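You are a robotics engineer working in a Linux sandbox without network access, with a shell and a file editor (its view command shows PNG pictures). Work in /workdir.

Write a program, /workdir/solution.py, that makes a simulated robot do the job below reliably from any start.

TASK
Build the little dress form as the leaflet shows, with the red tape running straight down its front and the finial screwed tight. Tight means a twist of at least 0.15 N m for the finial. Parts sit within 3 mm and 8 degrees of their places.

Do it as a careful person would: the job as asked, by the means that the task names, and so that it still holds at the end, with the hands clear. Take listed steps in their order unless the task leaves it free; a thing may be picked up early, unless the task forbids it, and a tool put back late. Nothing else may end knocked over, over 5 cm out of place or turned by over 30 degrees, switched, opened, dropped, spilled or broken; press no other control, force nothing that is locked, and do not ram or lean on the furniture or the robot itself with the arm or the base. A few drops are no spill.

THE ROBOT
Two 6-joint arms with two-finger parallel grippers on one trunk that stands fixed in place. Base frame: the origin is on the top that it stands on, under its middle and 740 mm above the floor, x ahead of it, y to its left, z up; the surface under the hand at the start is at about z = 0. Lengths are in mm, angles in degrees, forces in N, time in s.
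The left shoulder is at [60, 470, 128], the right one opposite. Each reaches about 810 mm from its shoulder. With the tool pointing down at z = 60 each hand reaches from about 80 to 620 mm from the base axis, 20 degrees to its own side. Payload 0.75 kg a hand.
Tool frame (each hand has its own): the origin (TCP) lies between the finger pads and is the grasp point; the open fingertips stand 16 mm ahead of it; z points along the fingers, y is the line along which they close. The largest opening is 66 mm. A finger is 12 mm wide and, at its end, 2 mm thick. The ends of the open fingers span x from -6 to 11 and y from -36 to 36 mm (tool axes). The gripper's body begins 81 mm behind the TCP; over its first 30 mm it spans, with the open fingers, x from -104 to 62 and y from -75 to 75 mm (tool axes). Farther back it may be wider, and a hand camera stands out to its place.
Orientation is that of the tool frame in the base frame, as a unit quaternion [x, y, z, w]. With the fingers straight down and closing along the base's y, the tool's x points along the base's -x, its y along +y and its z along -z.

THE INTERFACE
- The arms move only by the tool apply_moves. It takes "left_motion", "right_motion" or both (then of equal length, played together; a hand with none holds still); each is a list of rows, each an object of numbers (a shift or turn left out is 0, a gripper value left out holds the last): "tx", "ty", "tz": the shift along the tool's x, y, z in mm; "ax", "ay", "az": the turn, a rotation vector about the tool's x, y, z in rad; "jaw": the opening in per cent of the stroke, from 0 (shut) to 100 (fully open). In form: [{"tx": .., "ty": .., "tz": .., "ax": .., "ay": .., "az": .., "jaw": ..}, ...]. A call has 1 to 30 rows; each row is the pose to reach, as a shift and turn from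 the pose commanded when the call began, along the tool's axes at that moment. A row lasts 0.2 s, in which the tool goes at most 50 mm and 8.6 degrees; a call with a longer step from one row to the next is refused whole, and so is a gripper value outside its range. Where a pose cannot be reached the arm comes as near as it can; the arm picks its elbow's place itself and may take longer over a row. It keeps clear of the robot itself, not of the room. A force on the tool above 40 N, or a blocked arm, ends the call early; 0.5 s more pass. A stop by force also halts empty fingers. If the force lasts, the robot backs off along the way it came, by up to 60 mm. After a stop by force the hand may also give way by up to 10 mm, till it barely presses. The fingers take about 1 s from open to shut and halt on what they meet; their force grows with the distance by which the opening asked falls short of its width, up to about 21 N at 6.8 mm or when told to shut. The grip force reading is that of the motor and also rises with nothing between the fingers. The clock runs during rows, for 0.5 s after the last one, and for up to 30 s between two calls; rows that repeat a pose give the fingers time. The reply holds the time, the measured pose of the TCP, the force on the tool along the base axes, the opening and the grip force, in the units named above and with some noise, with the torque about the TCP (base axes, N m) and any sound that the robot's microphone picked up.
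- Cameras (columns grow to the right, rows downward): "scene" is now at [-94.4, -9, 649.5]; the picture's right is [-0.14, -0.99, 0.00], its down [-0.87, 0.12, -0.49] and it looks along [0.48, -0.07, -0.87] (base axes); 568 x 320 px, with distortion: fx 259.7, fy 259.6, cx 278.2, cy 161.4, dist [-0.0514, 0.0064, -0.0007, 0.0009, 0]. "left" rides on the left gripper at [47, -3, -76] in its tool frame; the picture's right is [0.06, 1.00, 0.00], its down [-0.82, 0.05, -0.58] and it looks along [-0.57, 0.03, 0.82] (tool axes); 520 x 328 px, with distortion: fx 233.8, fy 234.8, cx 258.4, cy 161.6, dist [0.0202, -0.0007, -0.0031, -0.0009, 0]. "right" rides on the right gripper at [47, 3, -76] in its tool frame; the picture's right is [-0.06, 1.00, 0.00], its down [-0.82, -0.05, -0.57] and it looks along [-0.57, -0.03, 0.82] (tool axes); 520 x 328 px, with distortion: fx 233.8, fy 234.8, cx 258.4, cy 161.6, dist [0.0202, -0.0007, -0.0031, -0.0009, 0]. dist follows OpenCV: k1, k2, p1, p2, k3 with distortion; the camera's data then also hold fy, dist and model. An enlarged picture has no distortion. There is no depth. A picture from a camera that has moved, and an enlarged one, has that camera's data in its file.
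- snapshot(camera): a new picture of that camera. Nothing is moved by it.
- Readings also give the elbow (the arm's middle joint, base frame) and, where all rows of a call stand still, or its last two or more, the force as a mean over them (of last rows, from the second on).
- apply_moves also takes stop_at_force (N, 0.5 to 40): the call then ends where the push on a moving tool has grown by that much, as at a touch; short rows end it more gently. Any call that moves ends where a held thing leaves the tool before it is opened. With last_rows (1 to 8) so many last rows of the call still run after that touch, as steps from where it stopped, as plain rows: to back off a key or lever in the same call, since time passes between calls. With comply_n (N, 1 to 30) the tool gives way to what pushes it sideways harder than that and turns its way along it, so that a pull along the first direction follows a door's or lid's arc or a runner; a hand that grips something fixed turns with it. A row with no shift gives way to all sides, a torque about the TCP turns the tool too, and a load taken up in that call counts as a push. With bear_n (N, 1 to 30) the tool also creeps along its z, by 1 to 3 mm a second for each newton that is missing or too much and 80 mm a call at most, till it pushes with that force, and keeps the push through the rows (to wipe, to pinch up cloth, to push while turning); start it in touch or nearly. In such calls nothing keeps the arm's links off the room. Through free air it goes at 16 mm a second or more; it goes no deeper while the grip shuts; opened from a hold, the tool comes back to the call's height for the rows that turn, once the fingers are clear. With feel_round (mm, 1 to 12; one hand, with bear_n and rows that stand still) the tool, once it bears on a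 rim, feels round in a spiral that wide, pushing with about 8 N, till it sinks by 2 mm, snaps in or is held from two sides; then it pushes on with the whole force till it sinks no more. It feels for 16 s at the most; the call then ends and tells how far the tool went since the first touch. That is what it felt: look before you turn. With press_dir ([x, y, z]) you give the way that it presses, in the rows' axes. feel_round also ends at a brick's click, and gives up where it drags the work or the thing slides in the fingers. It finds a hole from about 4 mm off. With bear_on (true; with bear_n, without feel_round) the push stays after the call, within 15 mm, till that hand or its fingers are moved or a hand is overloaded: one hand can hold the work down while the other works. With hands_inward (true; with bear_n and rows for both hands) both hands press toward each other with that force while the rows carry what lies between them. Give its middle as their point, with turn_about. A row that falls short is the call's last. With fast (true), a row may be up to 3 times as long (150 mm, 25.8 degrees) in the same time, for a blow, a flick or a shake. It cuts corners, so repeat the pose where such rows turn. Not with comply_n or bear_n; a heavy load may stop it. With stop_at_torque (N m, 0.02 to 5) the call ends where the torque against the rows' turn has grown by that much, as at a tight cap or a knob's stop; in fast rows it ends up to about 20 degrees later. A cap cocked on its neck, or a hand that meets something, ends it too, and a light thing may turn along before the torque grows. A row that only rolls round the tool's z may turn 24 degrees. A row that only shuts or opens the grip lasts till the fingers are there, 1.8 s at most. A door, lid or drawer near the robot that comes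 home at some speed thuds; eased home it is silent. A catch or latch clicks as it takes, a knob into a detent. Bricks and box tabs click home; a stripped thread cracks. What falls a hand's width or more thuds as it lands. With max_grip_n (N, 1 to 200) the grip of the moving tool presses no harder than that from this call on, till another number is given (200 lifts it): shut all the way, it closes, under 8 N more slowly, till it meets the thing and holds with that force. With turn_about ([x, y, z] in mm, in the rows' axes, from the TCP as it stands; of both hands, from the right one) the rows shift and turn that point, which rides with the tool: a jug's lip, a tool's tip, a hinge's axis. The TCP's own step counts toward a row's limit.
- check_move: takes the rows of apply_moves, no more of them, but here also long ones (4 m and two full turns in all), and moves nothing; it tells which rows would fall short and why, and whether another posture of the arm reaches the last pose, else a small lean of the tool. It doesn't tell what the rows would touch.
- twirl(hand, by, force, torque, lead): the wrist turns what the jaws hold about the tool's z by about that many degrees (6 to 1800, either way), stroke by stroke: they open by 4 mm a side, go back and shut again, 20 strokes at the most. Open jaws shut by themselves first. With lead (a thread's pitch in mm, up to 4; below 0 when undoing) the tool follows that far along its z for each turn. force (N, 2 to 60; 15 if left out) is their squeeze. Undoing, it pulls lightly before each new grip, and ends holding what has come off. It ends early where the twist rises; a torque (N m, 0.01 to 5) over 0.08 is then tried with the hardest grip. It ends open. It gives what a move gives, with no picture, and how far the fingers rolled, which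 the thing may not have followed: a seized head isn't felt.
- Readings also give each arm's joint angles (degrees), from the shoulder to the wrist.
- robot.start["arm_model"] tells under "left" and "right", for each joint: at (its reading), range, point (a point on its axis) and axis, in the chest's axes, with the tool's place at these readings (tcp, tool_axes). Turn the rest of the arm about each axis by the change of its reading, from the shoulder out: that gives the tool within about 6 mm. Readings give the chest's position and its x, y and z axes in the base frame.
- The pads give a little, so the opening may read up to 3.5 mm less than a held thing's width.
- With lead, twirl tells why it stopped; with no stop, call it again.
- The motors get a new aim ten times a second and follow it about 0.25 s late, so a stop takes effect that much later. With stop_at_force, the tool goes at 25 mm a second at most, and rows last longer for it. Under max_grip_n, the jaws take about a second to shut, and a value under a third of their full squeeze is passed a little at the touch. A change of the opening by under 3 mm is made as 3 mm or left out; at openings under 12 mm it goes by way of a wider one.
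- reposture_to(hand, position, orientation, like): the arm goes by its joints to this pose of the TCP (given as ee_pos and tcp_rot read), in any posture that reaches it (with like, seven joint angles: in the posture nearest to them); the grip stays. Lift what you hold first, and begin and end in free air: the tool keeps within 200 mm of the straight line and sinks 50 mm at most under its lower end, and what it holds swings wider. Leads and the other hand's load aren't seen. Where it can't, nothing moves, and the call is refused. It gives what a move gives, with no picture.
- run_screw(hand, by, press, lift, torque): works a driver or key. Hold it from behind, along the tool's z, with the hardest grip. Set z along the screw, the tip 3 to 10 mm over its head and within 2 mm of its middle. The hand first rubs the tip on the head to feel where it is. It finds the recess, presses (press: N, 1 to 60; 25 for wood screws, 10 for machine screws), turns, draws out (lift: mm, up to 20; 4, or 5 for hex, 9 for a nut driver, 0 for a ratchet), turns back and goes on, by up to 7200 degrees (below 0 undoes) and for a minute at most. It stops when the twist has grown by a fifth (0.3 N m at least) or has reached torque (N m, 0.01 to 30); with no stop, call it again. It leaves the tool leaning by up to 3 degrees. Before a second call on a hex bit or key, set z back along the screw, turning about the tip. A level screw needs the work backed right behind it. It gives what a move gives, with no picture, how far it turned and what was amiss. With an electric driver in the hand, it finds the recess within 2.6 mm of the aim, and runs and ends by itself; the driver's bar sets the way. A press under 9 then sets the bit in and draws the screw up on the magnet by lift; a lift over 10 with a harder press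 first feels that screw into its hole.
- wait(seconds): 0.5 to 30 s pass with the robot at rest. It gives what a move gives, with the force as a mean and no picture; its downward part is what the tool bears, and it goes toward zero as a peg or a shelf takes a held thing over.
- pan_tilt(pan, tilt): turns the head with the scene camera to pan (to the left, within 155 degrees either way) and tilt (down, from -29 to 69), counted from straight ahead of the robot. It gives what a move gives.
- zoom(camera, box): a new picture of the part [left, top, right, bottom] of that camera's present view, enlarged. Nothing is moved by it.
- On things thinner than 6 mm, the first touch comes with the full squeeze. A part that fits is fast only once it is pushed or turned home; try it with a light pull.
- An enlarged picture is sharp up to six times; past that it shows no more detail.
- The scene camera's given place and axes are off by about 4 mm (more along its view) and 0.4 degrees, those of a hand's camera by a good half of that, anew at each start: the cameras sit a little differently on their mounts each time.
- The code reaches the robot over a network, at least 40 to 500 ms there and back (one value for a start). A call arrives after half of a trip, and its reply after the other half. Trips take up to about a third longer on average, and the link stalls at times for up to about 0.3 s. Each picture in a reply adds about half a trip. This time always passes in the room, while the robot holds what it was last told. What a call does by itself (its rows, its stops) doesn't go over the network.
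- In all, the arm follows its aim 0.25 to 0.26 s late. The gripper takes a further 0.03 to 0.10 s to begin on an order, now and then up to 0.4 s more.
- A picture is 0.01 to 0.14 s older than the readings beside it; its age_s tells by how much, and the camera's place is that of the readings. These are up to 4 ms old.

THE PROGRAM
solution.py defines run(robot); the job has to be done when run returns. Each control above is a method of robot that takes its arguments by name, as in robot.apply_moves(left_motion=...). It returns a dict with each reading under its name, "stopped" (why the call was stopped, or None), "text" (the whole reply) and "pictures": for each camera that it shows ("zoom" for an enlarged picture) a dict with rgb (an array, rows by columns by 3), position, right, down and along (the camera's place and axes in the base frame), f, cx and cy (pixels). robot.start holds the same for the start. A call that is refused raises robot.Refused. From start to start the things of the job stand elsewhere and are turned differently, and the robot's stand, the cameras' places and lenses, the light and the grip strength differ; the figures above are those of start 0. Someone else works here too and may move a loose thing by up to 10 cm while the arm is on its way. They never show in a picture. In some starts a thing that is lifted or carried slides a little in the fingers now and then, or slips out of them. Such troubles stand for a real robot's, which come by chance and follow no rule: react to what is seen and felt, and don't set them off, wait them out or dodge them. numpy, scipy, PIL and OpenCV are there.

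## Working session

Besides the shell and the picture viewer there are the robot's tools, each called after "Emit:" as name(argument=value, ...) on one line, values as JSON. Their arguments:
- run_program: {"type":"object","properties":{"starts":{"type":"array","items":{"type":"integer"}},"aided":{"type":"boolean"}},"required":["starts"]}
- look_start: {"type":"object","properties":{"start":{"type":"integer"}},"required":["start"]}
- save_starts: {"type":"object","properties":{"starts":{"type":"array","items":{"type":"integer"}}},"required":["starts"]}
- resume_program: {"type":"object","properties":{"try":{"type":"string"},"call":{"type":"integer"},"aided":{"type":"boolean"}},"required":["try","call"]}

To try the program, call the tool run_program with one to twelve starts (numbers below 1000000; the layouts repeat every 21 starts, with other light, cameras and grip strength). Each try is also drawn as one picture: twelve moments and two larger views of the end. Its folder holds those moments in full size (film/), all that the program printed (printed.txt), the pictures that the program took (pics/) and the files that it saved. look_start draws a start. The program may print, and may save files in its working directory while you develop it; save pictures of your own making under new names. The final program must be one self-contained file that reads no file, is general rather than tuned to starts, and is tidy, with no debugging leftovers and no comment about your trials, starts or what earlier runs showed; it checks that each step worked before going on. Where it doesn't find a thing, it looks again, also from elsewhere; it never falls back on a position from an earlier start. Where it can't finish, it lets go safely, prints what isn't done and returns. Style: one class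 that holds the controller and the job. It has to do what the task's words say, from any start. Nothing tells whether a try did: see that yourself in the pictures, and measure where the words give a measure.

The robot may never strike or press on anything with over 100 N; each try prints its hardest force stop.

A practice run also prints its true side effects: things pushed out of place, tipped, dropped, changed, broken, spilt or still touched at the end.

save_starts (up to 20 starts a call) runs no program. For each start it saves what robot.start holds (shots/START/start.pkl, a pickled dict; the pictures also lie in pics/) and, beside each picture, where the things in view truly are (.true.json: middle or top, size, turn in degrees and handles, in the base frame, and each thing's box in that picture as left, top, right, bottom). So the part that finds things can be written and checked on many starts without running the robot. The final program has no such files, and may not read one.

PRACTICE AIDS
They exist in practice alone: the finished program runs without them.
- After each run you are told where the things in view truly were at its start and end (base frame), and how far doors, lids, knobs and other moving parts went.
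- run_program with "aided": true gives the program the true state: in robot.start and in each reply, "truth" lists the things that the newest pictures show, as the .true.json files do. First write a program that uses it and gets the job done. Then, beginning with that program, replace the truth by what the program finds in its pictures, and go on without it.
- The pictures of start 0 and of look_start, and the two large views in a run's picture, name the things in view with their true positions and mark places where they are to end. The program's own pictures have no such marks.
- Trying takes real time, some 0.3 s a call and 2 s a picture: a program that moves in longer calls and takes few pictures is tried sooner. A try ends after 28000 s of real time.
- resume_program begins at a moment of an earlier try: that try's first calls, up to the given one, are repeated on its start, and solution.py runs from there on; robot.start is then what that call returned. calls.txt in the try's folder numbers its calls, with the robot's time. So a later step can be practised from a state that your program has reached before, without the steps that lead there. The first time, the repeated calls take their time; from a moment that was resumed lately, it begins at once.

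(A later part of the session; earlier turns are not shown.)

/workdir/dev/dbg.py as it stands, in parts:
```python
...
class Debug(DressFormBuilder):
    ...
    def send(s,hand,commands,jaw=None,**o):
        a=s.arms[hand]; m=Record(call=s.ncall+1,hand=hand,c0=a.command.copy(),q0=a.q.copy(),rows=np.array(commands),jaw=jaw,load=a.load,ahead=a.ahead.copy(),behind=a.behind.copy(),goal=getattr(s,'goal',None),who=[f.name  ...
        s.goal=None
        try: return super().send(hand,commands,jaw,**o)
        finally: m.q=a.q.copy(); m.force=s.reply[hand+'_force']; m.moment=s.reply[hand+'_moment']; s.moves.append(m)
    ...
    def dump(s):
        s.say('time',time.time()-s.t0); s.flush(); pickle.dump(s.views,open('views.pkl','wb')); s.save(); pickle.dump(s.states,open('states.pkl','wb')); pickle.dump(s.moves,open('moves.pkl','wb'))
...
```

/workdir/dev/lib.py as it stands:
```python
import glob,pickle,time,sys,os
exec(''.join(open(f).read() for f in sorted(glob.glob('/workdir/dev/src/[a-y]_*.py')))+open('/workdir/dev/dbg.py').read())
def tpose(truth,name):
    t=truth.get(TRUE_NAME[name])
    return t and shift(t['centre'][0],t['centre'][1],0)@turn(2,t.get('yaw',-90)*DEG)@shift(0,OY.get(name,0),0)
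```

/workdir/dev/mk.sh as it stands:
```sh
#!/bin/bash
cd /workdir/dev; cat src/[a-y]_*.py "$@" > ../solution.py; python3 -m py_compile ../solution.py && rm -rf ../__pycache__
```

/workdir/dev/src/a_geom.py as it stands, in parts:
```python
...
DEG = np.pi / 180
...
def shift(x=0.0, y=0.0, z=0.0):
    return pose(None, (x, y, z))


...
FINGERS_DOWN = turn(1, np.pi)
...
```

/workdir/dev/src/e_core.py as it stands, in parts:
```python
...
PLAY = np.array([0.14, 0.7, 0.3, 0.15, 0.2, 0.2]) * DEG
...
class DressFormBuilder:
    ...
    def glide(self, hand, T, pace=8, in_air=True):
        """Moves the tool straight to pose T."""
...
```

```bash
cd /workdir/dev; python3 - <<'E'
from m2 import *
L=pickle.load(open('../runs/028_start0/L.pkl','rb'))
for l in L[148:]: print(l[0],l[3],l[4],l[7],l[8])
print()
L=pickle.load(open('../runs/027_start0/L.pkl','rb'))
for l in L[20:72]: print(l[0],l[3],l[4],l[7],l[8])
E
```

```text
fast [150.7, -44.5, 233.0] [-1.1, -9.9, -4.6] [-0.002, 1.0, 0.01, 0.005] [78.1, 14.3, 0.0, 70.1, -0.3, 94.2, 77.8]
fast [148.2, -42.3, 234.4] [-1.0, -9.2, -5.0] [-0.002, 1.0, 0.01, 0.005] [78.5, 14.7, 0.0, 69.4, -0.3, 94.6, 78.2]
t30 [148.2, -42.3, 234.4] [-1.57, -9.23, -4.96] [-0.002, 1.0, 0.01, 0.005] [78.5, 14.7, 0.0, 69.3, -0.3, 94.6, 78.2]
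t30 [147.7, -41.6, 233.6] [-1.25, -9.16, -4.59] [-0.002, 1.0, 0.01, 0.005] [78.6, 14.9, 0.0, 69.3, -0.3, 94.6, 78.3]
t30 [147.7, -41.5, 233.6] [-1.22, -9.03, -4.67] [-0.002, 1.0, 0.01, 0.005] [78.6, 14.9, 0.0, 69.3, -0.3, 94.6, 78.3]
t30 [147.7, -41.5, 233.6] [-1.4, -8.99, -4.71] [-0.002, 1.0, 0.01, 0.005] [78.6, 14.9, 0.0, 69.3, -0.3, 94.6, 78.3]
t30 [147.7, -41.5, 233.6] [-1.58, -8.95, -4.89] [-0.002, 1.0, 0.01, 0.005] [78.6, 14.9, 0.0, 69.3, -0.3, 94.6, 78.3]
t30 [147.7, -41.5, 233.6] [-1.2, -8.98, -4.44] [-0.002, 1.0, 0.01, 0.005] [78.6, 14.9, 0.0, 69.3, -0.3, 94.6, 78.3]
t30 [147.1, -41.6, 233.8] [-1.0, -7.28, -3.73] [-0.002, 1.0, 0.01, 0.005] [78.7, 14.9, 0.0, 69.3, -0.3, 94.6, 78.4]
t30 [147.1, -41.6, 233.8] [-1.09, -7.17, -3.55] [-0.002, 1.0, 0.01, 0.005] [78.7, 14.9, 0.0, 69.3, -0.3, 94.6, 78.4]
t30 [147.1, -41.6, 233.8] [-1.01, -7.04, -3.39] [-0.002, 1.0, 0.01, 0.005] [78.7, 14.9, 0.0, 69.3, -0.3, 94.6, 78.4]
t30 [147.1, -41.6, 233.8] [-0.95, -7.13, -3.53] [-0.002, 1.0, 0.01, 0.005] [78.7, 14.9, 0.0, 69.3, -0.3, 94.6, 78.4]
t30 [147.1, -41.6, 233.8] [-0.99, -7.2, -3.75] [-0.002, 1.0, 0.01, 0.005] [78.7, 14.9, 0.0, 69.3, -0.3, 94.6, 78.4]
t30 [147.1, -41.6, 233.8] [-0.94, -7.12, -3.49] [-0.002, 1.0, 0.01, 0.005] [78.7, 14.9, 0.0, 69.3, -0.3, 94.6, 78.4]

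wait [199.0, -50.5, 197.3] [3.9, 10.4, 2.4] [-0.001, 1.0, -0.004, 0.0] [71.7, 16.7, 0.0, 73.5, -0.1, 90.2, 71.5]
wait [199.0, -50.5, 197.3] [3.8, 10.1, 2.6] [-0.001, 1.0, -0.004, 0.0] [71.7, 16.7, 0.0, 73.5, -0.1, 90.2, 71.5]
tx [198.5, -50.2, 197.1] [1.6, 6.6, 1.3] [-0.001, 1.0, -0.004, 0.0] [71.8, 16.7, 0.0, 73.5, -0.1, 90.2, 71.6]
tx [198.5, -50.2, 197.1] [2.0, 5.8, 1.8] [-0.001, 1.0, -0.004, 0.0] [71.8, 16.7, 0.0, 73.5, -0.1, 90.2, 71.6]
tx [198.2, -50.4, 197.9] [3.5, 10.4, 2.8] [-0.001, 1.0, -0.004, 0.0] [71.8, 16.6, 0.0, 73.5, -0.1, 90.2, 71.7]
tx [198.2, -50.4, 197.9] [3.9, 9.7, 2.3] [-0.001, 1.0, -0.004, 0.0] [71.8, 16.6, 0.0, 73.5, -0.1, 90.2, 71.7]
tx [197.7, -50.2, 197.9] [2.0, 7.0, 1.5] [-0.001, 1.0, -0.004, 0.0] [71.9, 16.6, 0.0, 73.5, -0.1, 90.2, 71.7]
tx [197.7, -50.2, 197.9] [3.2, 6.7, 1.5] [-0.001, 1.0, -0.004, 0.0] [71.9, 16.6, 0.0, 73.5, -0.1, 90.2, 71.7]
tx [197.7, -50.2, 197.9] [2.6, 7.9, 0.8] [-0.001, 1.0, -0.004, 0.0] [71.9, 16.6, 0.0, 73.5, -0.1, 90.2, 71.7]
tx [197.3, -50.2, 197.8] [3.4, 7.5, 1.0] [-0.001, 1.0, -0.004, 0.0] [72.0, 16.6, 0.0, 73.5, -0.1, 90.2, 71.8]
tx [196.8, -50.0, 197.8] [3.5, 6.4, 0.8] [-0.001, 1.0, -0.004, 0.0] [72.0, 16.6, 0.0, 73.5, -0.1, 90.2, 71.9]
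tx [196.2, -49.9, 197.9] [2.2, 7.7, 1.4] [-0.001, 1.0, -0.004, 0.0] [72.1, 16.6, 0.0, 73.5, -0.1, 90.2, 72.0]
tx [195.9, -49.5, 197.9] [3.5, 9.7, 3.4] [-0.001, 1.0, -0.003, 0.001] [72.2, 16.6, 0.0, 73.6, -0.1, 90.1, 72.0]
tx [195.5, -49.8, 197.0] [3.3, 9.7, 1.5] [-0.001, 1.0, -0.003, 0.0] [72.2, 16.6, 0.0, 73.7, -0.1, 90.0, 72.1]
tx [195.5, -49.8, 197.0] [2.6, 8.9, 2.1] [-0.001, 1.0, -0.003, 0.0] [72.2, 16.6, 0.0, 73.7, -0.1, 90.0, 72.1]
tx [194.1, -49.4, 197.5] [4.4, 8.7, 2.4] [-0.001, 1.0, -0.003, 0.001] [72.4, 16.5, 0.0, 73.7, -0.1, 90.0, 72.2]
tx [194.1, -49.4, 197.5] [1.9, 9.9, 2.1] [-0.001, 1.0, -0.003, 0.001] [72.4, 16.5, 0.0, 73.7, -0.1, 90.0, 72.2]
tx [193.9, -49.4, 197.5] [4.0, 10.5, 2.4] [-0.001, 1.0, -0.003, 0.001] [72.4, 16.5, 0.0, 73.7, -0.1, 90.0, 72.2]
tx [193.9, -49.4, 197.5] [3.6, 10.3, 2.7] [-0.001, 1.0, -0.003, 0.001] [72.4, 16.5, 0.0, 73.7, -0.1, 90.0, 72.2]
tx [193.6, -49.2, 197.5] [2.9, 7.7, 2.9] [-0.001, 1.0, -0.003, 0.001] [72.4, 16.5, 0.0, 73.7, -0.1, 90.0, 72.3]
tx [193.8, -49.3, 197.5] [3.9, 9.7, 2.7] [-0.001, 1.0, -0.003, 0.001] [72.5, 16.5, 0.0, 73.8, -0.1, 90.0, 72.3]
tx [193.8, -49.3, 197.5] [3.4, 10.0, 2.5] [-0.001, 1.0, -0.003, 0.001] [72.5, 16.5, 0.0, 73.8, -0.1, 90.0, 72.3]
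tx [193.8, -49.3, 197.5] [3.7, 9.7, 1.6] [-0.001, 1.0, -0.003, 0.001] [72.5, 16.5, 0.0, 73.8, -0.1, 90.0, 72.3]
tx [192.4, -49.2, 197.3] [3.2, 9.7, 3.1] [-0.001, 1.0, -0.003, 0.001] [72.6, 16.5, 0.0, 73.8, -0.1, 90.0, 72.5]
tx [192.4, -49.2, 197.3] [3.0, 10.2, 1.7] [-0.001, 1.0, -0.003, 0.001] [72.6, 16.5, 0.0, 73.8, -0.1, 90.0, 72.5]
tx [192.2, -50.5, 197.4] [3.1, 9.3, 3.8] [-0.001, 1.0, -0.003, 0.001] [72.6, 16.3, 0.0, 74.2, -0.1, 90.0, 72.5]
tx [192.2, -50.6, 197.4] [3.7, 9.0, 3.0] [-0.001, 1.0, -0.003, 0.001] [72.6, 16.3, 0.0, 74.2, -0.1, 90.0, 72.5]
-tx [192.2, -50.6, 197.4] [4.5, 10.6, 3.2] [-0.001, 1.0, -0.003, 0.001] [72.6, 16.3, 0.0, 74.2, -0.1, 90.0, 72.5]
-tx [192.2, -50.6, 197.4] [2.3, 6.7, 1.4] [-0.001, 1.0, -0.003, 0.001] [72.6, 16.3, 0.0, 74.2, -0.1, 90.0, 72.5]
-tx [192.2, -50.6, 197.4] [1.2, 6.1, 0.3] [-0.001, 1.0, -0.003, 0.001] [72.6, 16.3, 0.0, 74.2, -0.1, 90.0, 72.5]
-tx [192.2, -50.6, 197.4] [1.9, 5.9, -0.4] [-0.001, 1.0, -0.003, 0.001] [72.6, 16.3, 0.0, 74.2, -0.1, 90.0, 72.5]
-tx [192.5, -50.7, 197.4] [1.3, 5.4, 0.4] [-0.001, 1.0, -0.003, 0.001] [72.5, 16.3, 0.0, 74.2, -0.1, 90.0, 72.5]
-tx [192.7, -50.7, 197.5] [1.2, 2.8, -1.7] [0.0, 1.0, -0.003, 0.001] [72.5, 16.3, 0.0, 74.2, -0.1, 90.0, 72.4]
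-tx [192.7, -50.7, 197.5] [0.4, 2.5, -2.4] [0.0, 1.0, -0.003, 0.001] [72.5, 16.3, 0.0, 74.2, -0.1, 90.0, 72.4]
-tx [194.0, -50.7, 197.9] [-0.9, -1.3, -4.2] [0.0, 1.0, -0.003, 0.001] [72.3, 16.3, 0.0, 74.1, -0.1, 90.0, 72.3]
-tx [194.4, -50.8, 198.0] [0.5, 3.6, -0.8] [0.0, 1.0, -0.003, 0.001] [72.3, 16.3, 0.0, 74.1, -0.1, 90.0, 72.2]
-tx [194.5, -50.8, 198.0] [-2.0, -0.4, -3.1] [0.0, 1.0, -0.003, 0.001] [72.3, 16.3, 0.0, 74.1, -0.1, 90.0, 72.2]
-tx [194.5, -50.8, 198.0] [-0.6, -0.3, -4.2] [0.0, 1.0, -0.003, 0.001] [72.3, 16.3, 0.0, 74.1, -0.1, 90.0, 72.2]
-tx [194.5, -50.8, 198.0] [-1.4, -1.9, -2.8] [0.0, 1.0, -0.003, 0.001] [72.3, 16.3, 0.0, 74.1, -0.1, 90.0, 72.2]
-tx [194.5, -50.8, 198.0] [-0.7, -1.5, -3.4] [0.0, 1.0, -0.003, 0.001] [72.3, 16.3, 0.0, 74.1, -0.1, 90.0, 72.2]
-tx [195.7, -51.3, 197.7] [-1.2, -1.5, -3.9] [0.0, 1.0, -0.003, 0.001] [72.1, 16.3, 0.0, 74.1, -0.1, 90.0, 72.1]
-tx [196.6, -51.4, 197.7] [-1.6, -2.1, -3.6] [0.0, 1.0, -0.003, 0.001] [72.0, 16.3, 0.0, 74.1, -0.1, 90.0, 71.9]
-tx [196.6, -51.4, 197.7] [-1.2, -1.5, -4.0] [0.0, 1.0, -0.003, 0.001] [72.0, 16.3, 0.0, 74.1, -0.1, 90.0, 71.9]
-tx [197.5, -52.0, 197.9] [-0.3, -1.4, -3.6] [0.0, 1.0, -0.003, 0.001] [71.9, 16.3, 0.0, 74.1, -0.1, 90.0, 71.8]
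-tx [197.5, -52.0, 197.9] [-0.1, -1.5, -3.4] [0.0, 1.0, -0.003, 0.001] [71.9, 16.3, 0.0, 74.1, -0.1, 90.0, 71.8]
-tx [198.7, -51.2, 199.1] [-1.0, -3.7, -3.7] [0.0, 1.0, -0.001, 0.002] [71.7, 16.3, 0.0, 73.8, -0.1, 90.0, 71.7]
-tx [198.7, -51.1, 199.2] [-1.1, -3.2, -4.6] [0.0, 1.0, -0.001, 0.002] [71.7, 16.3, 0.0, 73.8, -0.1, 90.0, 71.7]
-tx [198.7, -51.1, 199.2] [-1.6, -2.8, -5.5] [0.0, 1.0, -0.001, 0.002] [71.7, 16.3, 0.0, 73.8, -0.1, 90.0, 71.7]
-tx [199.9, -50.9, 200.1] [-2.3, -3.8, -4.4] [0.0, 1.0, 0.001, 0.002] [71.6, 16.3, 0.0, 73.6, -0.1, 90.0, 71.6]
-tx [201.0, -51.3, 200.6] [-2.2, -4.2, -3.5] [0.0, 1.0, 0.001, 0.002] [71.5, 16.3, 0.0, 73.5, -0.1, 90.1, 71.4]
-tx [201.0, -51.3, 200.6] [-2.1, -3.6, -4.8] [0.0, 1.0, 0.001, 0.002] [71.5, 16.3, 0.0, 73.5, -0.1, 90.1, 71.4]
-tx [202.1, -51.6, 200.4] [-0.9, -2.2, -3.2] [0.0, 1.0, 0.001, 0.002] [71.3, 16.3, 0.0, 73.5, -0.1, 90.1, 71.2]
```

```bash
cd /workdir/dev; cat > e11.py <<'E'
def work(s):
    h='right'; a=s.arms[h]; L=[]
    s.glide(h,shift(180,-30,180)@FINGERS_DOWN,20)
    def do(tag,dq,n=1,**o):
        s.send(h,[a.command+np.array(dq)*DEG*(k+1)/n for k in range(n)],**o); r=s.reply
        L.append((tag,a.command.copy(),a.q.copy(),r['right_ee_pos'],r.get('right_mean force',r['right_force']),r['right_moment'],r['time_s'],r['right_tcp_rot'],r['right_joint angles']))
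    v=np.array([1,-1,1,1,-1,1.])
    do('pre',v*2,3)
    for k in range(25): do('all.3',v*.3)
    do('pre',-v*3,3)
    for k in range(25): do('all.1',-v*.1)
    do('pre',-v*3,3); do('mid',v*PLAY/DEG)
    for j in range(6):
        u=np.eye(6)[j]*(0.3 if j==1 else 0.15)
        for k in range(8): do('q%d+'%j,u)
        for k in range(14): do('q%d-'%j,-u)
        for k in range(6): do('q%d+'%j,u)
        do('mid',-np.eye(6)[j]*PLAY/DEG)
    pickle.dump(L,open('L.pkl','wb'))
E
./mk.sh dbg.py e11.py
cat > m6.py <<'E'
from m2 import *
L=pickle.load(open(f'../runs/{sys.argv[1]}/L.pkl','rb'))
f=lambda v:' '.join('%5.2f'%x for x in v)
for i,(tag,c,q,p,F,M,t,r,J) in enumerate(L):
    J=np.delete(J,2)
    if int(sys.argv[2])<=i<int(sys.argv[3]): print(i,tag.ljust(5),' '.join('%.1f'%x for x in J),'|',f(c/DEG-J),'|',' '.join('%.0f'%x for x in F))
E
```

```text
(no output)
```

Emit:
run_program(starts=[0], aided=true)

```text
start 0: the program ran to its end; ended at 188 s after 229 calls; force stops 0; side effects: none; picture: runs/029_start0/film.png
truly, at the start (base frame, mm): turned column middle [98.0, 118.0, 32.0], turned 6.0 degrees; hem plate middle [25.0, -260.0, 14.0], turned 99.0 degrees; hip section middle [240.0, 124.0, 30.0], turned 7.0 degrees; waist section middle [247.0, -175.0, 26.0], turned 16.0 degrees; bust section middle [216.0, 306.0, 25.0], turned -85.0 degrees; shoulder section middle [116.0, -304.0, 33.0], turned -76.0 degrees; neck piece middle [21.0, -84.0, 9.0], turned -30.0 degrees; neck cap middle [41.0, 171.0, 5.0], turned 60.0 degrees; finial middle [103.0, 314.0, 15.0], turned 65.0 degrees; iron foot middle [180.0, 0.0, 17.0], turned -90.0 degrees; leaflet middle [483.0, 284.0, 133.0], turned -93.0 degrees
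truly, at the end (base frame, mm): turned column middle [98.0, 118.0, 32.0], turned 6.0 degrees; hem plate middle [25.0, -260.0, 14.0], turned 99.0 degrees; hip section middle [240.0, 124.0, 30.0], turned 7.0 degrees; waist section middle [247.0, -175.0, 26.0], turned 16.0 degrees; bust section middle [216.0, 306.0, 25.0], turned -85.0 degrees; shoulder section middle [116.0, -304.0, 33.0], turned -76.0 degrees; neck piece middle [21.0, -84.0, 9.0], turned -30.0 degrees; neck cap middle [41.0, 171.0, 5.0], turned 60.0 degrees; finial middle [103.0, 314.0, 15.0], turned 65.0 degrees; iron foot middle [180.0, 0.0, 17.0], turned -90.0 degrees; leaflet middle [483.0, 284.0, 133.0], turned -93.0 degrees
```

```bash
cd /workdir/dev; python3 m6.py 029_start0 0 300
```

```text
0 pre   77.0 17.9 74.6 1.3 86.0 76.9 | -0.12 -1.05  0.27  0.55 -0.32  0.04 | 2 10 2
1 all.3 77.2 17.6 75.0 2.0 85.5 77.0 | -0.02 -1.05  0.17  0.15 -0.12  0.24 | 2 11 2
2 all.3 77.6 17.5 75.0 2.0 85.5 77.4 | -0.12 -1.25  0.47  0.45 -0.42  0.14 | 2 9 1
3 all.3 78.0 17.1 75.5 2.1 85.0 77.8 | -0.22 -1.15  0.27  0.65 -0.22  0.04 | 2 10 2
4 all.3 78.1 16.8 75.7 2.6 84.9 78.3 | -0.02 -1.15  0.37  0.45 -0.42 -0.16 | 3 10 2
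5 all.3 78.5 16.3 76.4 2.6 84.2 78.6 | -0.12 -0.95 -0.03  0.75 -0.02 -0.16 | 3 10 4
6 all.3 78.8 16.1 76.5 3.1 84.2 78.9 | -0.12 -1.05  0.17  0.55 -0.32 -0.16 | 2 10 3
7 all.3 79.0 15.9 76.6 3.6 84.1 79.0 | -0.02 -1.15  0.37  0.35 -0.52  0.04 | 2 10 2
8 all.3 79.5 15.2 77.5 3.6 83.3 79.3 | -0.22 -0.75 -0.23  0.65 -0.02  0.04 | 2 10 1
9 all.3 79.7 15.1 77.6 4.1 83.2 79.5 | -0.12 -0.95 -0.03  0.45 -0.22  0.14 | 2 8 0
10 all.3 79.9 14.8 77.7 4.5 83.0 79.6 | -0.02 -0.95  0.17  0.35 -0.32  0.34 | 2 10 3
11 all.3 80.3 14.6 77.9 4.5 82.9 80.0 | -0.12 -1.05  0.27  0.65 -0.52  0.24 | 2 10 2
12 all.3 80.6 14.2 78.4 4.9 82.3 80.7 | -0.12 -0.95  0.07  0.55 -0.22 -0.16 | 1 8 2
13 all.3 80.9 14.0 78.4 5.3 82.3 81.0 | -0.12 -1.05  0.37  0.45 -0.52 -0.16 | 2 9 1
14 all.3 81.2 13.5 79.1 5.7 81.6 81.1 | -0.12 -0.85 -0.03  0.35 -0.12  0.04 | 2 11 3
15 all.3 81.6 13.3 79.3 5.7 81.6 81.5 | -0.22 -0.95  0.07  0.65 -0.42 -0.06 | 3 10 2
16 all.3 81.8 13.0 79.6 6.0 80.9 81.6 | -0.12 -0.95  0.07  0.65 -0.02  0.14 | 2 10 3
17 all.3 82.1 12.6 79.9 6.3 80.8 82.3 | -0.12 -0.85  0.07  0.65 -0.22 -0.26 | 1 10 3
18 all.3 82.5 12.5 79.9 6.7 80.7 82.5 | -0.22 -1.05  0.37  0.55 -0.42 -0.16 | 2 10 4
19 all.3 82.7 12.2 80.2 7.0 80.6 82.7 | -0.12 -1.05  0.37  0.55 -0.62 -0.06 | 1 9 3
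20 all.3 83.0 11.6 81.0 7.2 79.7 82.9 | -0.12 -0.75 -0.13  0.65 -0.02  0.04 | 1 9 2
21 all.3 83.4 11.5 81.1 7.5 79.7 83.1 | -0.22 -0.95  0.07  0.65 -0.32  0.14 | 1 9 2
22 all.3 83.7 11.3 81.1 7.7 79.6 83.9 | -0.22 -1.05  0.37  0.75 -0.52 -0.36 | 1 10 2
23 all.3 83.9 11.1 81.4 8.0 79.3 84.0 | -0.12 -1.15  0.37  0.75 -0.52 -0.16 | 2 10 2
24 all.3 84.1 10.8 81.6 8.4 79.1 84.2 | -0.02 -1.15  0.47  0.65 -0.62 -0.06 | 1 9 2
25 all.3 84.5 10.2 82.3 8.6 78.3 84.3 | -0.12 -0.85  0.07  0.75 -0.12  0.14 | 1 10 2
26 pre   81.8 11.1 80.2 6.2 80.9 82.1 | -0.42  1.25 -0.83  0.15  0.28 -0.66 | -1 -8 -3
27 all.1 81.6 11.4 80.0 6.2 81.0 81.8 | -0.32  1.05 -0.73  0.05  0.28 -0.46 | -2 -8 -4
28 all.1 81.6 11.4 80.0 5.9 81.0 81.5 | -0.42  1.15 -0.83  0.25  0.38 -0.26 | -1 -5 -3
29 all.1 81.5 11.4 80.0 5.9 81.0 81.3 | -0.42  1.25 -0.93  0.15  0.48 -0.16 | -1 -6 -3
30 all.1 81.5 11.8 79.4 5.6 81.6 81.4 | -0.52  0.95 -0.43  0.35 -0.02 -0.36 | -2 -8 -3
31 all.1 81.4 11.8 79.4 5.6 81.6 81.4 | -0.52  1.05 -0.53  0.25  0.08 -0.46 | -2 -7 -3
32 all.1 81.2 11.8 79.4 5.6 81.6 81.1 | -0.42  1.15 -0.63  0.15  0.18 -0.26 | -2 -6 -1
33 all.1 81.1 11.8 79.4 5.6 81.6 81.0 | -0.42  1.25 -0.73  0.05  0.28 -0.26 | -1 -6 -1
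34 all.1 81.0 12.3 79.0 5.2 81.8 81.0 | -0.42  0.85 -0.43  0.35  0.18 -0.36 | -1 -8 -4
35 all.1 80.9 12.3 79.0 5.2 81.9 80.9 | -0.42  0.95 -0.53  0.25  0.18 -0.36 | -1 -6 -2
36 all.1 80.7 12.3 79.0 5.2 81.9 80.8 | -0.32  1.05 -0.63  0.15  0.28 -0.36 | -3 -8 -3
37 all.1 80.6 12.3 79.0 4.9 82.0 80.7 | -0.32  1.15 -0.73  0.35  0.28 -0.36 | -2 -8 -3
38 all.1 80.5 12.4 78.8 4.9 82.2 80.6 | -0.32  1.15 -0.63  0.25  0.18 -0.36 | -2 -8 -4
39 all.1 80.4 12.4 78.8 4.9 82.2 80.6 | -0.32  1.25 -0.73  0.15  0.28 -0.46 | -1 -6 -1
40 all.1 80.2 12.7 78.7 4.9 82.2 80.4 | -0.22  1.05 -0.73  0.05  0.38 -0.36 | -2 -8 -4
41 all.1 80.2 12.9 78.3 4.5 82.6 80.3 | -0.32  0.95 -0.43  0.35  0.08 -0.36 | -1 -9 -4
42 all.1 80.1 12.9 78.3 4.5 82.6 80.3 | -0.32  1.05 -0.53  0.25  0.18 -0.46 | -1 -5 -3
43 all.1 79.9 12.9 78.3 4.5 82.6 80.1 | -0.22  1.15 -0.63  0.15  0.28 -0.36 | -1 -3 -0
44 all.1 79.8 13.2 78.1 4.3 82.9 79.7 | -0.22  0.95 -0.53  0.25  0.08 -0.06 | -2 -9 -4
45 all.1 79.6 13.2 78.0 4.3 82.9 79.5 | -0.12  1.05 -0.53  0.15  0.18  0.04 | -2 -9 -4
46 all.1 79.6 13.3 78.0 4.3 82.9 79.4 | -0.22  1.05 -0.63  0.05  0.28  0.04 | -3 -8 -3
47 all.1 79.5 13.5 77.6 3.9 83.3 79.3 | -0.22  0.95 -0.33  0.35 -0.02  0.04 | -2 -9 -3
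48 all.1 79.3 13.6 77.6 3.9 83.4 79.3 | -0.12  0.95 -0.43  0.25 -0.02 -0.06 | -1 -4 -0
49 all.1 79.2 13.6 77.6 3.9 83.4 79.1 | -0.12  1.05 -0.53  0.15  0.08  0.04 | -1 -5 -1
50 all.1 79.0 13.6 77.6 3.9 83.4 79.0 | -0.02  1.15 -0.63  0.05  0.18  0.04 | -1 -5 -2
51 all.1 79.0 13.8 77.4 3.6 83.6 79.0 | -0.12  1.05 -0.53  0.25  0.08 -0.06 | -2 -9 -3
52 pre   75.9 16.7 74.7 1.0 86.4 76.0 | -0.02  1.15 -0.83 -0.15  0.28 -0.06 | -2 -9 -4
53 mid   75.8 16.8 74.4 0.9 86.7 75.9 |  0.22  0.35 -0.23  0.10 -0.22  0.24 | 0 1 1
54 q0+   75.9 16.8 74.4 0.9 86.7 75.9 |  0.27  0.35 -0.23  0.10 -0.22  0.24 | 2 1 1
55 q0+   76.1 16.8 74.4 0.9 86.7 76.1 |  0.22  0.35 -0.23  0.10 -0.22  0.04 | 2 2 2
56 q0+   76.4 16.8 74.4 0.7 86.7 76.1 |  0.07  0.35 -0.23  0.30 -0.22  0.04 | -0 -5 -2
57 q0+   76.4 16.8 74.4 0.7 86.7 76.1 |  0.22  0.35 -0.23  0.30 -0.22  0.04 | 1 -1 -0
58 q0+   76.6 16.8 74.4 0.8 86.7 76.1 |  0.17  0.35 -0.23  0.20 -0.22  0.04 | 0 -0 -0
59 q0+   76.8 16.8 74.4 0.8 86.7 76.1 |  0.12  0.35 -0.23  0.20 -0.22  0.04 | 1 -0 -1
60 q0+   76.9 16.8 74.4 0.8 86.7 76.1 |  0.17  0.35 -0.23  0.20 -0.22  0.04 | -1 -5 -3
61 q0+   77.1 16.8 74.4 0.8 86.7 76.1 |  0.12  0.35 -0.23  0.20 -0.22  0.04 | 0 -5 -2
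62 q0-   77.1 16.8 74.4 0.8 86.7 76.1 | -0.03  0.35 -0.23  0.20 -0.22  0.04 | -1 -6 -2
63 q0-   77.1 16.8 74.4 0.8 86.7 76.1 | -0.18  0.35 -0.23  0.20 -0.22  0.04 | -2 -5 -3
64 q0-   76.9 16.8 74.4 0.8 86.7 76.0 | -0.13  0.35 -0.23  0.20 -0.22  0.14 | -2 -7 -3
65 q0-   76.7 16.8 74.4 0.8 86.7 76.0 | -0.08  0.35 -0.23  0.20 -0.22  0.14 | -2 -7 -4
66 q0-   76.5 16.8 74.4 0.8 86.7 76.0 | -0.03  0.35 -0.23  0.20 -0.22  0.14 | -2 -7 -3
67 q0-   76.3 16.8 74.4 0.8 86.7 76.0 |  0.02  0.35 -0.23  0.20 -0.22  0.14 | -1 -2 -1
68 q0-   76.3 16.8 74.4 0.8 86.7 75.9 | -0.13  0.35 -0.23  0.20 -0.22  0.24 | -0 -3 -1
69 q0-   76.1 16.8 74.4 0.9 86.7 75.9 | -0.08  0.35 -0.23  0.10 -0.22  0.24 | -1 -2 -2
70 q0-   75.9 16.8 74.4 0.9 86.7 75.9 | -0.03  0.35 -0.23  0.10 -0.22  0.24 | -1 0 0
71 q0-   75.8 16.8 74.4 0.9 86.7 75.9 | -0.08  0.35 -0.23  0.10 -0.22  0.24 | -0 0 2
72 q0-   75.7 16.8 74.4 0.9 86.7 75.9 | -0.13  0.35 -0.23  0.10 -0.22  0.24 | -1 -4 -2
73 q0-   75.4 16.8 74.4 0.9 86.7 75.9 |  0.02  0.35 -0.23  0.10 -0.22  0.24 | -0 -0 -0
74 q0-   75.4 16.8 74.4 0.9 86.7 75.9 | -0.13  0.35 -0.23  0.10 -0.22  0.24 | -0 0 1
75 q0-   75.3 16.8 74.3 0.8 86.6 76.0 | -0.18  0.35 -0.13  0.20 -0.12  0.14 | 0 2 1
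76 q0+   75.3 16.8 74.4 0.7 86.6 76.1 | -0.03  0.35 -0.23  0.30 -0.12  0.04 | 0 1 1
77 q0+   75.3 16.8 74.4 0.8 86.6 76.1 |  0.12  0.35 -0.23  0.20 -0.12  0.04 | 0 2 1
78 q0+   75.4 16.8 74.4 0.8 86.6 76.1 |  0.17  0.35 -0.23  0.20 -0.12  0.04 | 1 1 2
79 q0+   75.4 16.8 74.4 0.9 86.5 76.0 |  0.32  0.35 -0.23  0.10 -0.02  0.14 | 0 2 2
80 q0+   75.6 16.8 74.4 0.9 86.5 76.0 |  0.27  0.35 -0.23  0.10 -0.02  0.14 | 0 2 1
81 q0+   75.8 16.8 74.4 0.9 86.5 76.0 |  0.22  0.35 -0.23  0.10 -0.02  0.14 | 0 2 1
82 mid   75.8 16.8 74.4 0.9 86.5 76.0 |  0.08  0.35 -0.23  0.10 -0.02  0.14 | -0 0 2
83 q1+   75.8 16.8 74.4 0.9 86.4 76.0 |  0.08  0.65 -0.23  0.10  0.08  0.14 | -1 -2 -0
84 q1+   75.8 16.8 74.4 0.8 86.4 76.0 |  0.08  0.95 -0.23  0.20  0.08  0.14 | -1 -5 -0
85 q1+   75.8 16.9 74.4 0.8 86.4 76.0 |  0.08  1.15 -0.23  0.20  0.08  0.14 | -2 -2 1
86 q1+   75.8 17.3 74.4 0.8 86.4 76.0 |  0.08  1.05 -0.23  0.20  0.08  0.14 | 1 -3 0
87 q1+   75.8 17.4 74.4 0.8 86.4 76.0 |  0.08  1.25 -0.23  0.20  0.08  0.14 | -1 -1 2
88 q1+   75.8 17.9 74.4 0.8 86.5 76.0 |  0.08  1.05 -0.23  0.20 -0.02  0.14 | -1 -4 -1
89 q1+   75.8 18.2 74.4 0.8 86.5 76.0 |  0.08  1.05 -0.23  0.20 -0.02  0.14 | -2 -5 -0
90 q1+   75.8 18.6 74.4 0.8 86.5 76.0 |  0.08  0.95 -0.23  0.20 -0.02  0.14 | -0 -7 -2
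91 q1-   75.8 18.6 74.4 0.8 86.5 76.0 |  0.08  0.65 -0.23  0.20 -0.02  0.14 | -2 -9 -3
92 q1-   75.8 18.6 74.2 0.8 86.8 76.0 |  0.08  0.35 -0.03  0.20 -0.32  0.14 | -2 -8 -3
93 q1-   75.8 18.6 74.1 0.9 86.8 76.0 |  0.08  0.05  0.07  0.10 -0.32  0.14 | -2 -5 -2
94 q1-   75.8 18.6 74.1 0.7 86.7 76.0 |  0.08 -0.25  0.07  0.30 -0.22  0.14 | 1 4 1
95 q1-   75.9 18.6 74.1 0.7 86.7 76.1 | -0.02 -0.55  0.07  0.30 -0.22  0.04 | 2 3 0
96 q1-   75.9 18.6 74.1 0.9 86.7 76.1 | -0.02 -0.85  0.07  0.10 -0.22  0.04 | 1 6 0
97 q1-   75.9 18.6 74.1 0.9 86.8 76.1 | -0.02 -1.15  0.07  0.10 -0.32  0.04 | -2 1 -4
98 q1-   75.9 18.4 74.1 0.8 86.8 76.1 | -0.02 -1.25  0.07  0.20 -0.32  0.04 | 2 4 -2
99 q1-   75.9 18.2 74.1 0.8 86.8 76.1 | -0.02 -1.35  0.07  0.20 -0.32  0.04 | 0 2 -2
100 q1-   75.9 17.8 74.1 0.8 86.8 76.1 | -0.02 -1.25  0.07  0.20 -0.32  0.04 | 1 3 -3
101 q1-   75.9 17.4 74.1 0.7 86.8 76.1 | -0.02 -1.15  0.07  0.30 -0.32  0.04 | 2 4 -2
102 q1-   76.0 17.1 74.1 0.7 86.8 76.1 | -0.12 -1.15  0.07  0.30 -0.32  0.04 | 1 7 1
103 q1-   76.0 16.8 74.1 0.9 86.8 76.1 | -0.12 -1.15  0.07  0.10 -0.32  0.04 | 2 5 -0
104 q1-   75.9 16.6 74.1 0.9 86.8 76.1 | -0.02 -1.25  0.07  0.10 -0.32  0.04 | 2 5 -1
105 q1+   75.9 16.6 74.1 0.9 86.6 76.1 | -0.02 -0.95  0.07  0.10 -0.12  0.04 | 1 6 1
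106 q1+   76.0 16.6 74.1 0.7 86.5 76.1 | -0.12 -0.65  0.07  0.30 -0.02  0.04 | -0 3 -1
107 q1+   76.0 16.6 74.2 0.7 86.4 76.1 | -0.12 -0.35 -0.03  0.30  0.08  0.04 | 1 4 0
108 q1+   76.0 16.6 74.3 0.8 86.5 76.1 | -0.12 -0.05 -0.13  0.20 -0.02  0.04 | 2 7 3
109 q1+   76.0 16.6 74.3 0.8 86.6 76.1 | -0.12  0.25 -0.13  0.20 -0.12  0.04 | -1 -4 -2
110 q1+   75.9 16.6 74.3 0.8 86.6 76.1 | -0.02  0.55 -0.13  0.20 -0.12  0.04 | -1 -1 1
111 mid   75.9 16.6 74.3 0.8 86.6 76.1 | -0.02 -0.15 -0.13  0.20 -0.12  0.04 | -2 -1 -3
112 q2+   75.9 16.6 74.3 0.8 86.6 76.1 | -0.02 -0.15  0.02  0.20 -0.12  0.04 | -1 -1 -2
113 q2+   75.9 16.6 74.3 0.8 86.6 76.1 | -0.02 -0.15  0.17  0.20 -0.12  0.04 | 2 6 3
114 q2+   75.9 16.6 74.7 0.8 86.5 76.1 | -0.02 -0.15 -0.08  0.20 -0.02  0.04 | 2 8 3
115 q2+   75.9 16.6 74.7 0.8 86.5 76.1 | -0.02 -0.15  0.07  0.20 -0.02  0.04 | 1 4 0
116 q2+   75.9 16.6 74.7 0.8 86.5 76.1 | -0.02 -0.15  0.22  0.20 -0.02  0.04 | 2 6 2
117 q2+   75.9 16.6 74.8 0.8 86.6 76.1 | -0.02 -0.15  0.27  0.20 -0.12  0.04 | -1 2 -1
118 q2+   75.9 16.6 74.9 0.8 86.6 76.1 | -0.02 -0.15  0.32  0.20 -0.12  0.04 | 0 6 2
119 q2+   75.9 16.6 75.3 0.8 86.6 76.1 | -0.02 -0.15  0.07  0.20 -0.12  0.04 | 1 7 3
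120 q2-   75.9 16.6 75.4 0.8 86.6 76.1 | -0.02 -0.15 -0.18  0.20 -0.12  0.04 | 0 1 -1
121 q2-   75.9 16.6 75.4 0.8 86.6 76.1 | -0.02 -0.15 -0.33  0.20 -0.12  0.04 | 0 1 -1
122 q2-   75.9 16.6 75.3 0.8 86.7 76.1 | -0.02 -0.15 -0.38  0.20 -0.22  0.04 | -2 -5 -4
123 q2-   75.9 16.6 75.3 0.7 86.7 76.1 | -0.02 -0.15 -0.53  0.30 -0.22  0.04 | -1 -4 -4
124 q2-   75.9 16.6 75.2 0.8 86.4 76.1 | -0.02 -0.15 -0.58  0.20  0.08  0.04 | -0 -1 -1
125 q2-   75.9 16.6 75.1 0.9 86.4 76.1 | -0.02 -0.15 -0.63  0.10  0.08  0.04 | -2 -4 -3
126 q2-   75.9 16.6 74.8 0.9 86.4 76.1 | -0.02 -0.15 -0.48  0.10  0.08  0.04 | -1 -5 -4
127 q2-   75.8 16.6 74.6 0.9 86.6 76.1 |  0.08 -0.15 -0.43  0.10 -0.12  0.04 | -1 -5 -4
128 q2-   75.9 16.6 74.5 0.7 86.6 76.1 | -0.02 -0.15 -0.48  0.30 -0.12  0.04 | -2 -4 -3
129 q2-   75.9 16.6 74.2 0.7 86.6 76.1 | -0.02 -0.15 -0.33  0.30 -0.12  0.04 | -1 -5 -4
130 q2-   75.9 16.6 74.0 0.8 86.7 76.1 | -0.02 -0.15 -0.28  0.20 -0.22  0.04 | -2 -5 -4
131 q2-   75.9 16.6 73.8 0.9 86.7 76.1 | -0.02 -0.15 -0.23  0.10 -0.22  0.04 | -2 -4 -4
132 q2-   75.9 16.6 73.8 0.8 86.7 76.1 | -0.02 -0.15 -0.38  0.20 -0.22  0.04 | -1 -5 -3
133 q2-   75.9 16.6 73.4 0.8 86.8 76.1 | -0.02 -0.15 -0.13  0.20 -0.32  0.04 | -0 -6 -4
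134 q2+   75.9 16.6 73.4 0.8 86.8 76.1 | -0.02 -0.15  0.02  0.20 -0.32  0.04 | 1 3 1
135 q2+   75.9 16.6 73.4 0.8 86.7 76.1 | -0.02 -0.15  0.17  0.20 -0.22  0.04 | 1 4 2
136 q2+   75.9 16.6 73.6 0.8 86.7 76.1 | -0.02 -0.15  0.12  0.20 -0.22  0.04 | 3 6 3
137 q2+   75.9 16.6 73.9 0.8 86.5 76.1 | -0.02 -0.15 -0.03  0.20 -0.02  0.04 | 2 7 3
138 q2+   75.9 16.6 73.9 0.8 86.4 76.1 | -0.02 -0.15  0.12  0.20  0.08  0.04 | 1 3 1
139 q2+   75.9 16.6 74.0 0.8 86.4 76.1 | -0.02 -0.15  0.17  0.20  0.08  0.04 | 1 6 4
140 mid   75.9 16.6 74.0 0.8 86.4 76.1 | -0.02 -0.15 -0.13  0.20  0.08  0.04 | -1 -2 -2
141 q3+   75.9 16.6 74.0 0.8 86.4 76.1 | -0.02 -0.15 -0.13  0.35  0.08  0.04 | -1 -1 -2
142 q3+   75.9 16.6 74.0 0.8 86.4 76.1 | -0.02 -0.15 -0.13  0.50  0.08  0.04 | 0 -2 -3
143 q3+   75.9 16.6 74.0 0.8 86.4 76.1 | -0.02 -0.15 -0.13  0.65  0.08  0.04 | 0 -1 -2
144 q3+   75.9 16.6 74.0 1.4 86.6 76.1 | -0.02 -0.15 -0.13  0.20 -0.12  0.04 | -1 -3 -4
145 q3+   75.9 16.6 74.0 1.4 86.6 76.1 | -0.02 -0.15 -0.13  0.35 -0.12  0.04 | -1 -4 -4
146 q3+   75.9 16.6 74.0 1.4 86.8 76.1 | -0.02 -0.15 -0.13  0.50 -0.32  0.04 | -0 -3 -3
147 q3+   75.9 16.6 74.0 1.5 86.8 76.1 | -0.02 -0.15 -0.13  0.55 -0.32  0.04 | -0 -1 -3
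148 q3+   75.9 16.6 74.0 1.7 86.8 76.1 | -0.02 -0.15 -0.13  0.50 -0.32  0.04 | 0 -2 -2
149 q3-   75.9 16.6 74.0 1.7 86.8 76.1 | -0.02 -0.15 -0.13  0.35 -0.32  0.04 | -0 -1 -2
150 q3-   75.9 16.6 74.0 1.7 86.8 76.1 | -0.02 -0.15 -0.13  0.20 -0.32  0.04 | -0 -1 -2
151 q3-   75.9 16.6 74.0 1.7 86.8 76.1 | -0.02 -0.15 -0.13  0.05 -0.32  0.04 | 0 0 -0
152 q3-   75.9 16.6 74.0 1.6 86.7 76.1 | -0.02 -0.15 -0.13  0.00 -0.22  0.04 | 1 6 2
153 q3-   75.9 16.6 74.0 1.6 86.7 76.1 | -0.02 -0.15 -0.13 -0.15 -0.22  0.04 | 1 4 1
154 q3-   75.9 16.6 74.0 1.6 86.7 76.1 | -0.02 -0.15 -0.13 -0.30 -0.22  0.04 | 0 3 0
155 q3-   75.9 16.6 74.0 1.0 86.5 76.1 | -0.02 -0.15 -0.13  0.15 -0.02  0.04 | 1 6 2
156 q3-   75.9 16.6 74.0 1.0 86.5 76.1 | -0.02 -0.15 -0.13  0.00 -0.02  0.04 | 0 3 1
157 q3-   75.9 16.6 74.0 0.8 86.7 76.1 | -0.02 -0.15 -0.13  0.05 -0.22  0.04 | -2 -4 -4
158 q3-   75.9 16.6 74.0 0.8 86.8 76.1 | -0.02 -0.15 -0.13 -0.10 -0.32  0.04 | -1 -3 -3
159 q3-   75.9 16.6 74.0 0.8 86.8 76.1 | -0.02 -0.15 -0.13 -0.25 -0.32  0.04 | 1 2 -1
160 q3-   75.9 16.6 74.0 0.2 86.7 76.1 | -0.02 -0.15 -0.13  0.20 -0.22  0.04 | 1 2 -0
161 q3-   75.9 16.6 74.0 0.2 86.7 76.1 | -0.02 -0.15 -0.13  0.05 -0.22  0.04 | 1 1 -0
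162 q3-   75.9 16.6 74.0 0.2 86.7 76.1 | -0.02 -0.15 -0.13 -0.10 -0.22  0.04 | 0 1 -0
163 q3+   75.9 16.6 74.0 0.2 86.7 76.1 | -0.02 -0.15 -0.13  0.05 -0.22  0.04 | -0 1 0
164 q3+   75.9 16.6 74.0 0.2 86.7 76.1 | -0.02 -0.15 -0.13  0.20 -0.22  0.04 | 1 1 0
165 q3+   75.9 16.6 74.0 0.3 86.7 76.1 | -0.02 -0.15 -0.13  0.25 -0.22  0.04 | 1 6 2
166 q3+   75.9 16.6 74.0 0.3 86.6 76.1 | -0.02 -0.15 -0.13  0.40 -0.12  0.04 | 1 4 2
167 q3+   75.9 16.6 74.0 0.3 86.6 76.1 | -0.02 -0.15 -0.13  0.55 -0.12  0.04 | 2 5 1
168 q3+   75.9 16.6 74.0 0.8 86.7 76.1 | -0.02 -0.15 -0.13  0.20 -0.22  0.04 | 0 0 -1
169 mid   75.8 16.6 74.0 0.7 86.8 76.1 |  0.08 -0.15 -0.13  0.15 -0.32  0.04 | -1 -4 -4
170 q4+   75.8 16.6 74.0 0.7 86.8 76.1 |  0.08 -0.15 -0.13  0.15 -0.17  0.04 | -1 -4 -3
171 q4+   75.8 16.6 74.0 0.7 86.8 76.1 |  0.08 -0.15 -0.13  0.15 -0.02  0.04 | -0 -1 -1
172 q4+   75.8 16.6 74.0 0.7 86.8 76.1 |  0.08 -0.15 -0.13  0.15  0.13  0.04 | 2 4 0
173 q4+   75.8 16.6 74.0 0.7 86.8 76.1 |  0.08 -0.15 -0.13  0.15  0.28  0.04 | 2 5 1
174 q4+   75.9 16.6 73.9 0.7 87.5 76.1 | -0.02 -0.15 -0.03  0.15 -0.27  0.04 | -1 -4 -4
175 q4+   75.8 16.6 73.9 0.7 87.5 76.1 |  0.08 -0.15 -0.03  0.15 -0.12  0.04 | -0 0 -1
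176 q4+   75.8 16.6 73.9 0.7 87.5 76.1 |  0.08 -0.15 -0.03  0.15  0.03  0.04 | 0 5 1
177 q4+   75.8 16.6 74.0 0.7 87.5 76.1 |  0.08 -0.15 -0.13  0.15  0.18  0.04 | 1 6 2
178 q4-   75.8 16.6 74.0 0.8 87.5 76.1 |  0.08 -0.15 -0.13  0.05  0.03  0.04 | 1 2 0
179 q4-   75.8 16.6 74.0 0.8 87.6 76.1 |  0.08 -0.15 -0.13  0.05 -0.22  0.04 | -2 -4 -4
180 q4-   75.9 16.6 74.0 0.6 87.6 76.1 | -0.02 -0.15 -0.13  0.25 -0.37  0.04 | 1 1 0
181 q4-   75.9 16.6 74.0 0.6 87.6 76.1 | -0.02 -0.15 -0.13  0.25 -0.52  0.04 | 1 2 0
182 q4-   75.9 16.6 74.0 0.6 87.6 76.1 | -0.02 -0.15 -0.13  0.25 -0.67  0.04 | -1 -5 -3
183 q4-   75.9 16.6 74.0 0.8 87.2 76.1 | -0.02 -0.15 -0.13  0.05 -0.42  0.04 | 0 0 -1
184 q4-   75.9 16.6 74.0 0.8 87.1 76.1 | -0.02 -0.15 -0.13  0.05 -0.47  0.04 | -1 2 -0
185 q4-   75.9 16.6 74.0 0.8 87.1 76.1 | -0.02 -0.15 -0.13  0.05 -0.62  0.04 | -1 -2 -3
186 q4-   75.9 16.6 74.0 0.7 86.4 76.1 | -0.02 -0.15 -0.13  0.15 -0.07  0.04 | 2 5 2
187 q4-   75.9 16.6 74.0 0.7 86.4 76.1 | -0.02 -0.15 -0.13  0.15 -0.22  0.04 | 2 4 2
188 q4-   75.9 16.6 74.0 0.7 86.4 76.1 | -0.02 -0.15 -0.13  0.15 -0.37  0.04 | -1 -3 -3
189 q4-   75.9 16.6 74.0 0.7 86.4 76.1 | -0.02 -0.15 -0.13  0.15 -0.52  0.04 | -0 -5 -3
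190 q4-   75.9 16.6 74.0 0.6 86.2 76.1 | -0.02 -0.15 -0.13  0.25 -0.47  0.04 | 0 -1 -0
191 q4-   75.9 16.6 74.0 0.7 86.1 76.1 | -0.02 -0.15 -0.13  0.15 -0.52  0.04 | -1 -5 -3
192 q4+   75.9 16.6 74.0 0.7 86.1 76.1 | -0.02 -0.15 -0.13  0.15 -0.37  0.04 | -1 0 0
193 q4+   75.9 16.6 74.0 0.7 86.1 76.1 | -0.02 -0.15 -0.13  0.15 -0.22  0.04 | 0 0 -0
194 q4+   75.9 16.6 74.0 0.7 86.1 76.1 | -0.02 -0.15 -0.13  0.15 -0.07  0.04 | -0 1 -1
195 q4+   75.9 16.6 74.0 0.7 86.1 76.1 | -0.02 -0.15 -0.13  0.15  0.08  0.04 | 0 -1 -2
196 q4+   75.9 16.6 74.0 0.7 86.1 76.1 | -0.02 -0.15 -0.13  0.15  0.23  0.04 | -0 3 0
197 q4+   75.9 16.6 74.0 0.7 86.1 76.1 | -0.02 -0.15 -0.13  0.15  0.38  0.04 | 0 4 0
198 mid   75.9 16.6 74.0 0.7 86.1 76.1 | -0.02 -0.15 -0.13  0.15  0.18  0.04 | 1 3 1
199 q5+   75.9 16.6 74.0 0.7 86.1 76.1 | -0.02 -0.15 -0.13  0.15  0.18  0.19 | -0 3 1
200 q5+   75.9 16.6 74.0 0.7 86.1 76.1 | -0.02 -0.15 -0.13  0.15  0.18  0.34 | 1 4 1
201 q5+   75.9 16.6 74.0 0.7 86.1 76.3 | -0.02 -0.15 -0.13  0.15  0.18  0.29 | 1 4 1
202 q5+   75.9 16.6 74.0 0.7 86.1 76.3 | -0.02 -0.15 -0.13  0.15  0.18  0.44 | 1 4 2
203 q5+   75.9 16.6 74.0 0.7 86.1 76.3 | -0.02 -0.15 -0.13  0.15  0.18  0.59 | -0 1 -1
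204 q5+   75.9 16.6 74.0 0.7 86.1 76.5 | -0.02 -0.15 -0.13  0.15  0.18  0.54 | 1 4 0
205 q5+   75.9 16.6 74.0 0.7 86.2 76.7 | -0.02 -0.15 -0.13  0.15  0.08  0.49 | 0 1 -1
206 q5+   75.9 16.6 74.0 0.7 86.2 76.8 | -0.02 -0.15 -0.13  0.15  0.08  0.54 | 0 1 -2
207 q5-   75.9 16.6 74.0 0.7 86.2 77.0 | -0.02 -0.15 -0.13  0.15  0.08  0.19 | -0 1 -1
208 q5-   75.9 16.6 74.0 0.7 86.2 77.0 | -0.02 -0.15 -0.13  0.15  0.08  0.04 | 1 1 -1
209 q5-   75.9 16.5 74.0 0.6 86.3 77.0 | -0.02 -0.05 -0.13  0.25 -0.02 -0.11 | -1 -3 -4
210 q5-   75.9 16.5 74.0 0.5 86.3 77.0 | -0.02 -0.05 -0.13  0.35 -0.02 -0.26 | -1 -3 -2
211 q5-   75.9 16.6 74.0 0.6 86.5 76.6 | -0.02 -0.15 -0.13  0.25 -0.22 -0.01 | -1 -4 -3
212 q5-   75.9 16.6 74.0 0.6 86.5 76.6 | -0.02 -0.15 -0.13  0.25 -0.22 -0.16 | -1 -4 -4
213 q5-   75.9 16.6 74.0 0.6 86.5 76.6 | -0.02 -0.15 -0.13  0.25 -0.22 -0.31 | -0 -3 -3
214 q5-   75.9 16.6 74.0 0.6 86.5 76.6 | -0.02 -0.15 -0.13  0.25 -0.22 -0.46 | -1 -3 -3
215 q5-   75.9 16.6 74.0 0.7 86.6 76.1 | -0.02 -0.15 -0.13  0.15 -0.32 -0.11 | -1 -4 -4
216 q5-   75.9 16.6 74.0 0.6 86.6 75.9 | -0.02 -0.15 -0.13  0.25 -0.32 -0.06 | -0 0 -0
217 q5-   75.9 16.6 74.0 0.6 86.6 75.9 | -0.02 -0.15 -0.13  0.25 -0.32 -0.21 | 0 1 -1
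218 q5-   75.9 16.6 74.0 0.6 86.6 75.9 | -0.02 -0.15 -0.13  0.25 -0.32 -0.36 | -0 1 -0
219 q5-   75.9 16.6 74.0 0.7 86.6 75.5 | -0.02 -0.15 -0.13  0.15 -0.32 -0.11 | 1 1 -0
220 q5-   75.9 16.6 74.0 0.7 86.6 75.5 | -0.02 -0.15 -0.13  0.15 -0.32 -0.26 | 0 2 -1
221 q5+   75.9 16.6 74.0 0.7 86.6 75.5 | -0.02 -0.15 -0.13  0.15 -0.32 -0.11 | 0 0 1
222 q5+   75.9 16.6 74.0 0.8 86.6 75.4 | -0.02 -0.15 -0.13  0.05 -0.32  0.14 | 0 -2 -0
223 q5+   75.9 16.6 74.0 0.8 86.6 75.4 | -0.02 -0.15 -0.13  0.05 -0.32  0.29 | 0 0 -0
224 q5+   75.9 16.5 74.0 0.6 86.5 75.9 | -0.02 -0.05 -0.13  0.25 -0.22 -0.06 | 1 2 0
225 q5+   75.9 16.5 74.0 0.6 86.5 75.9 | -0.02 -0.05 -0.13  0.25 -0.22  0.09 | 1 2 0
226 q5+   75.9 16.5 74.0 0.6 86.5 75.9 | -0.02 -0.05 -0.13  0.25 -0.22  0.24 | 1 2 0
227 mid   75.9 16.5 74.0 0.6 86.5 75.9 | -0.02 -0.05 -0.13  0.25 -0.22  0.04 | 2 2 0
```

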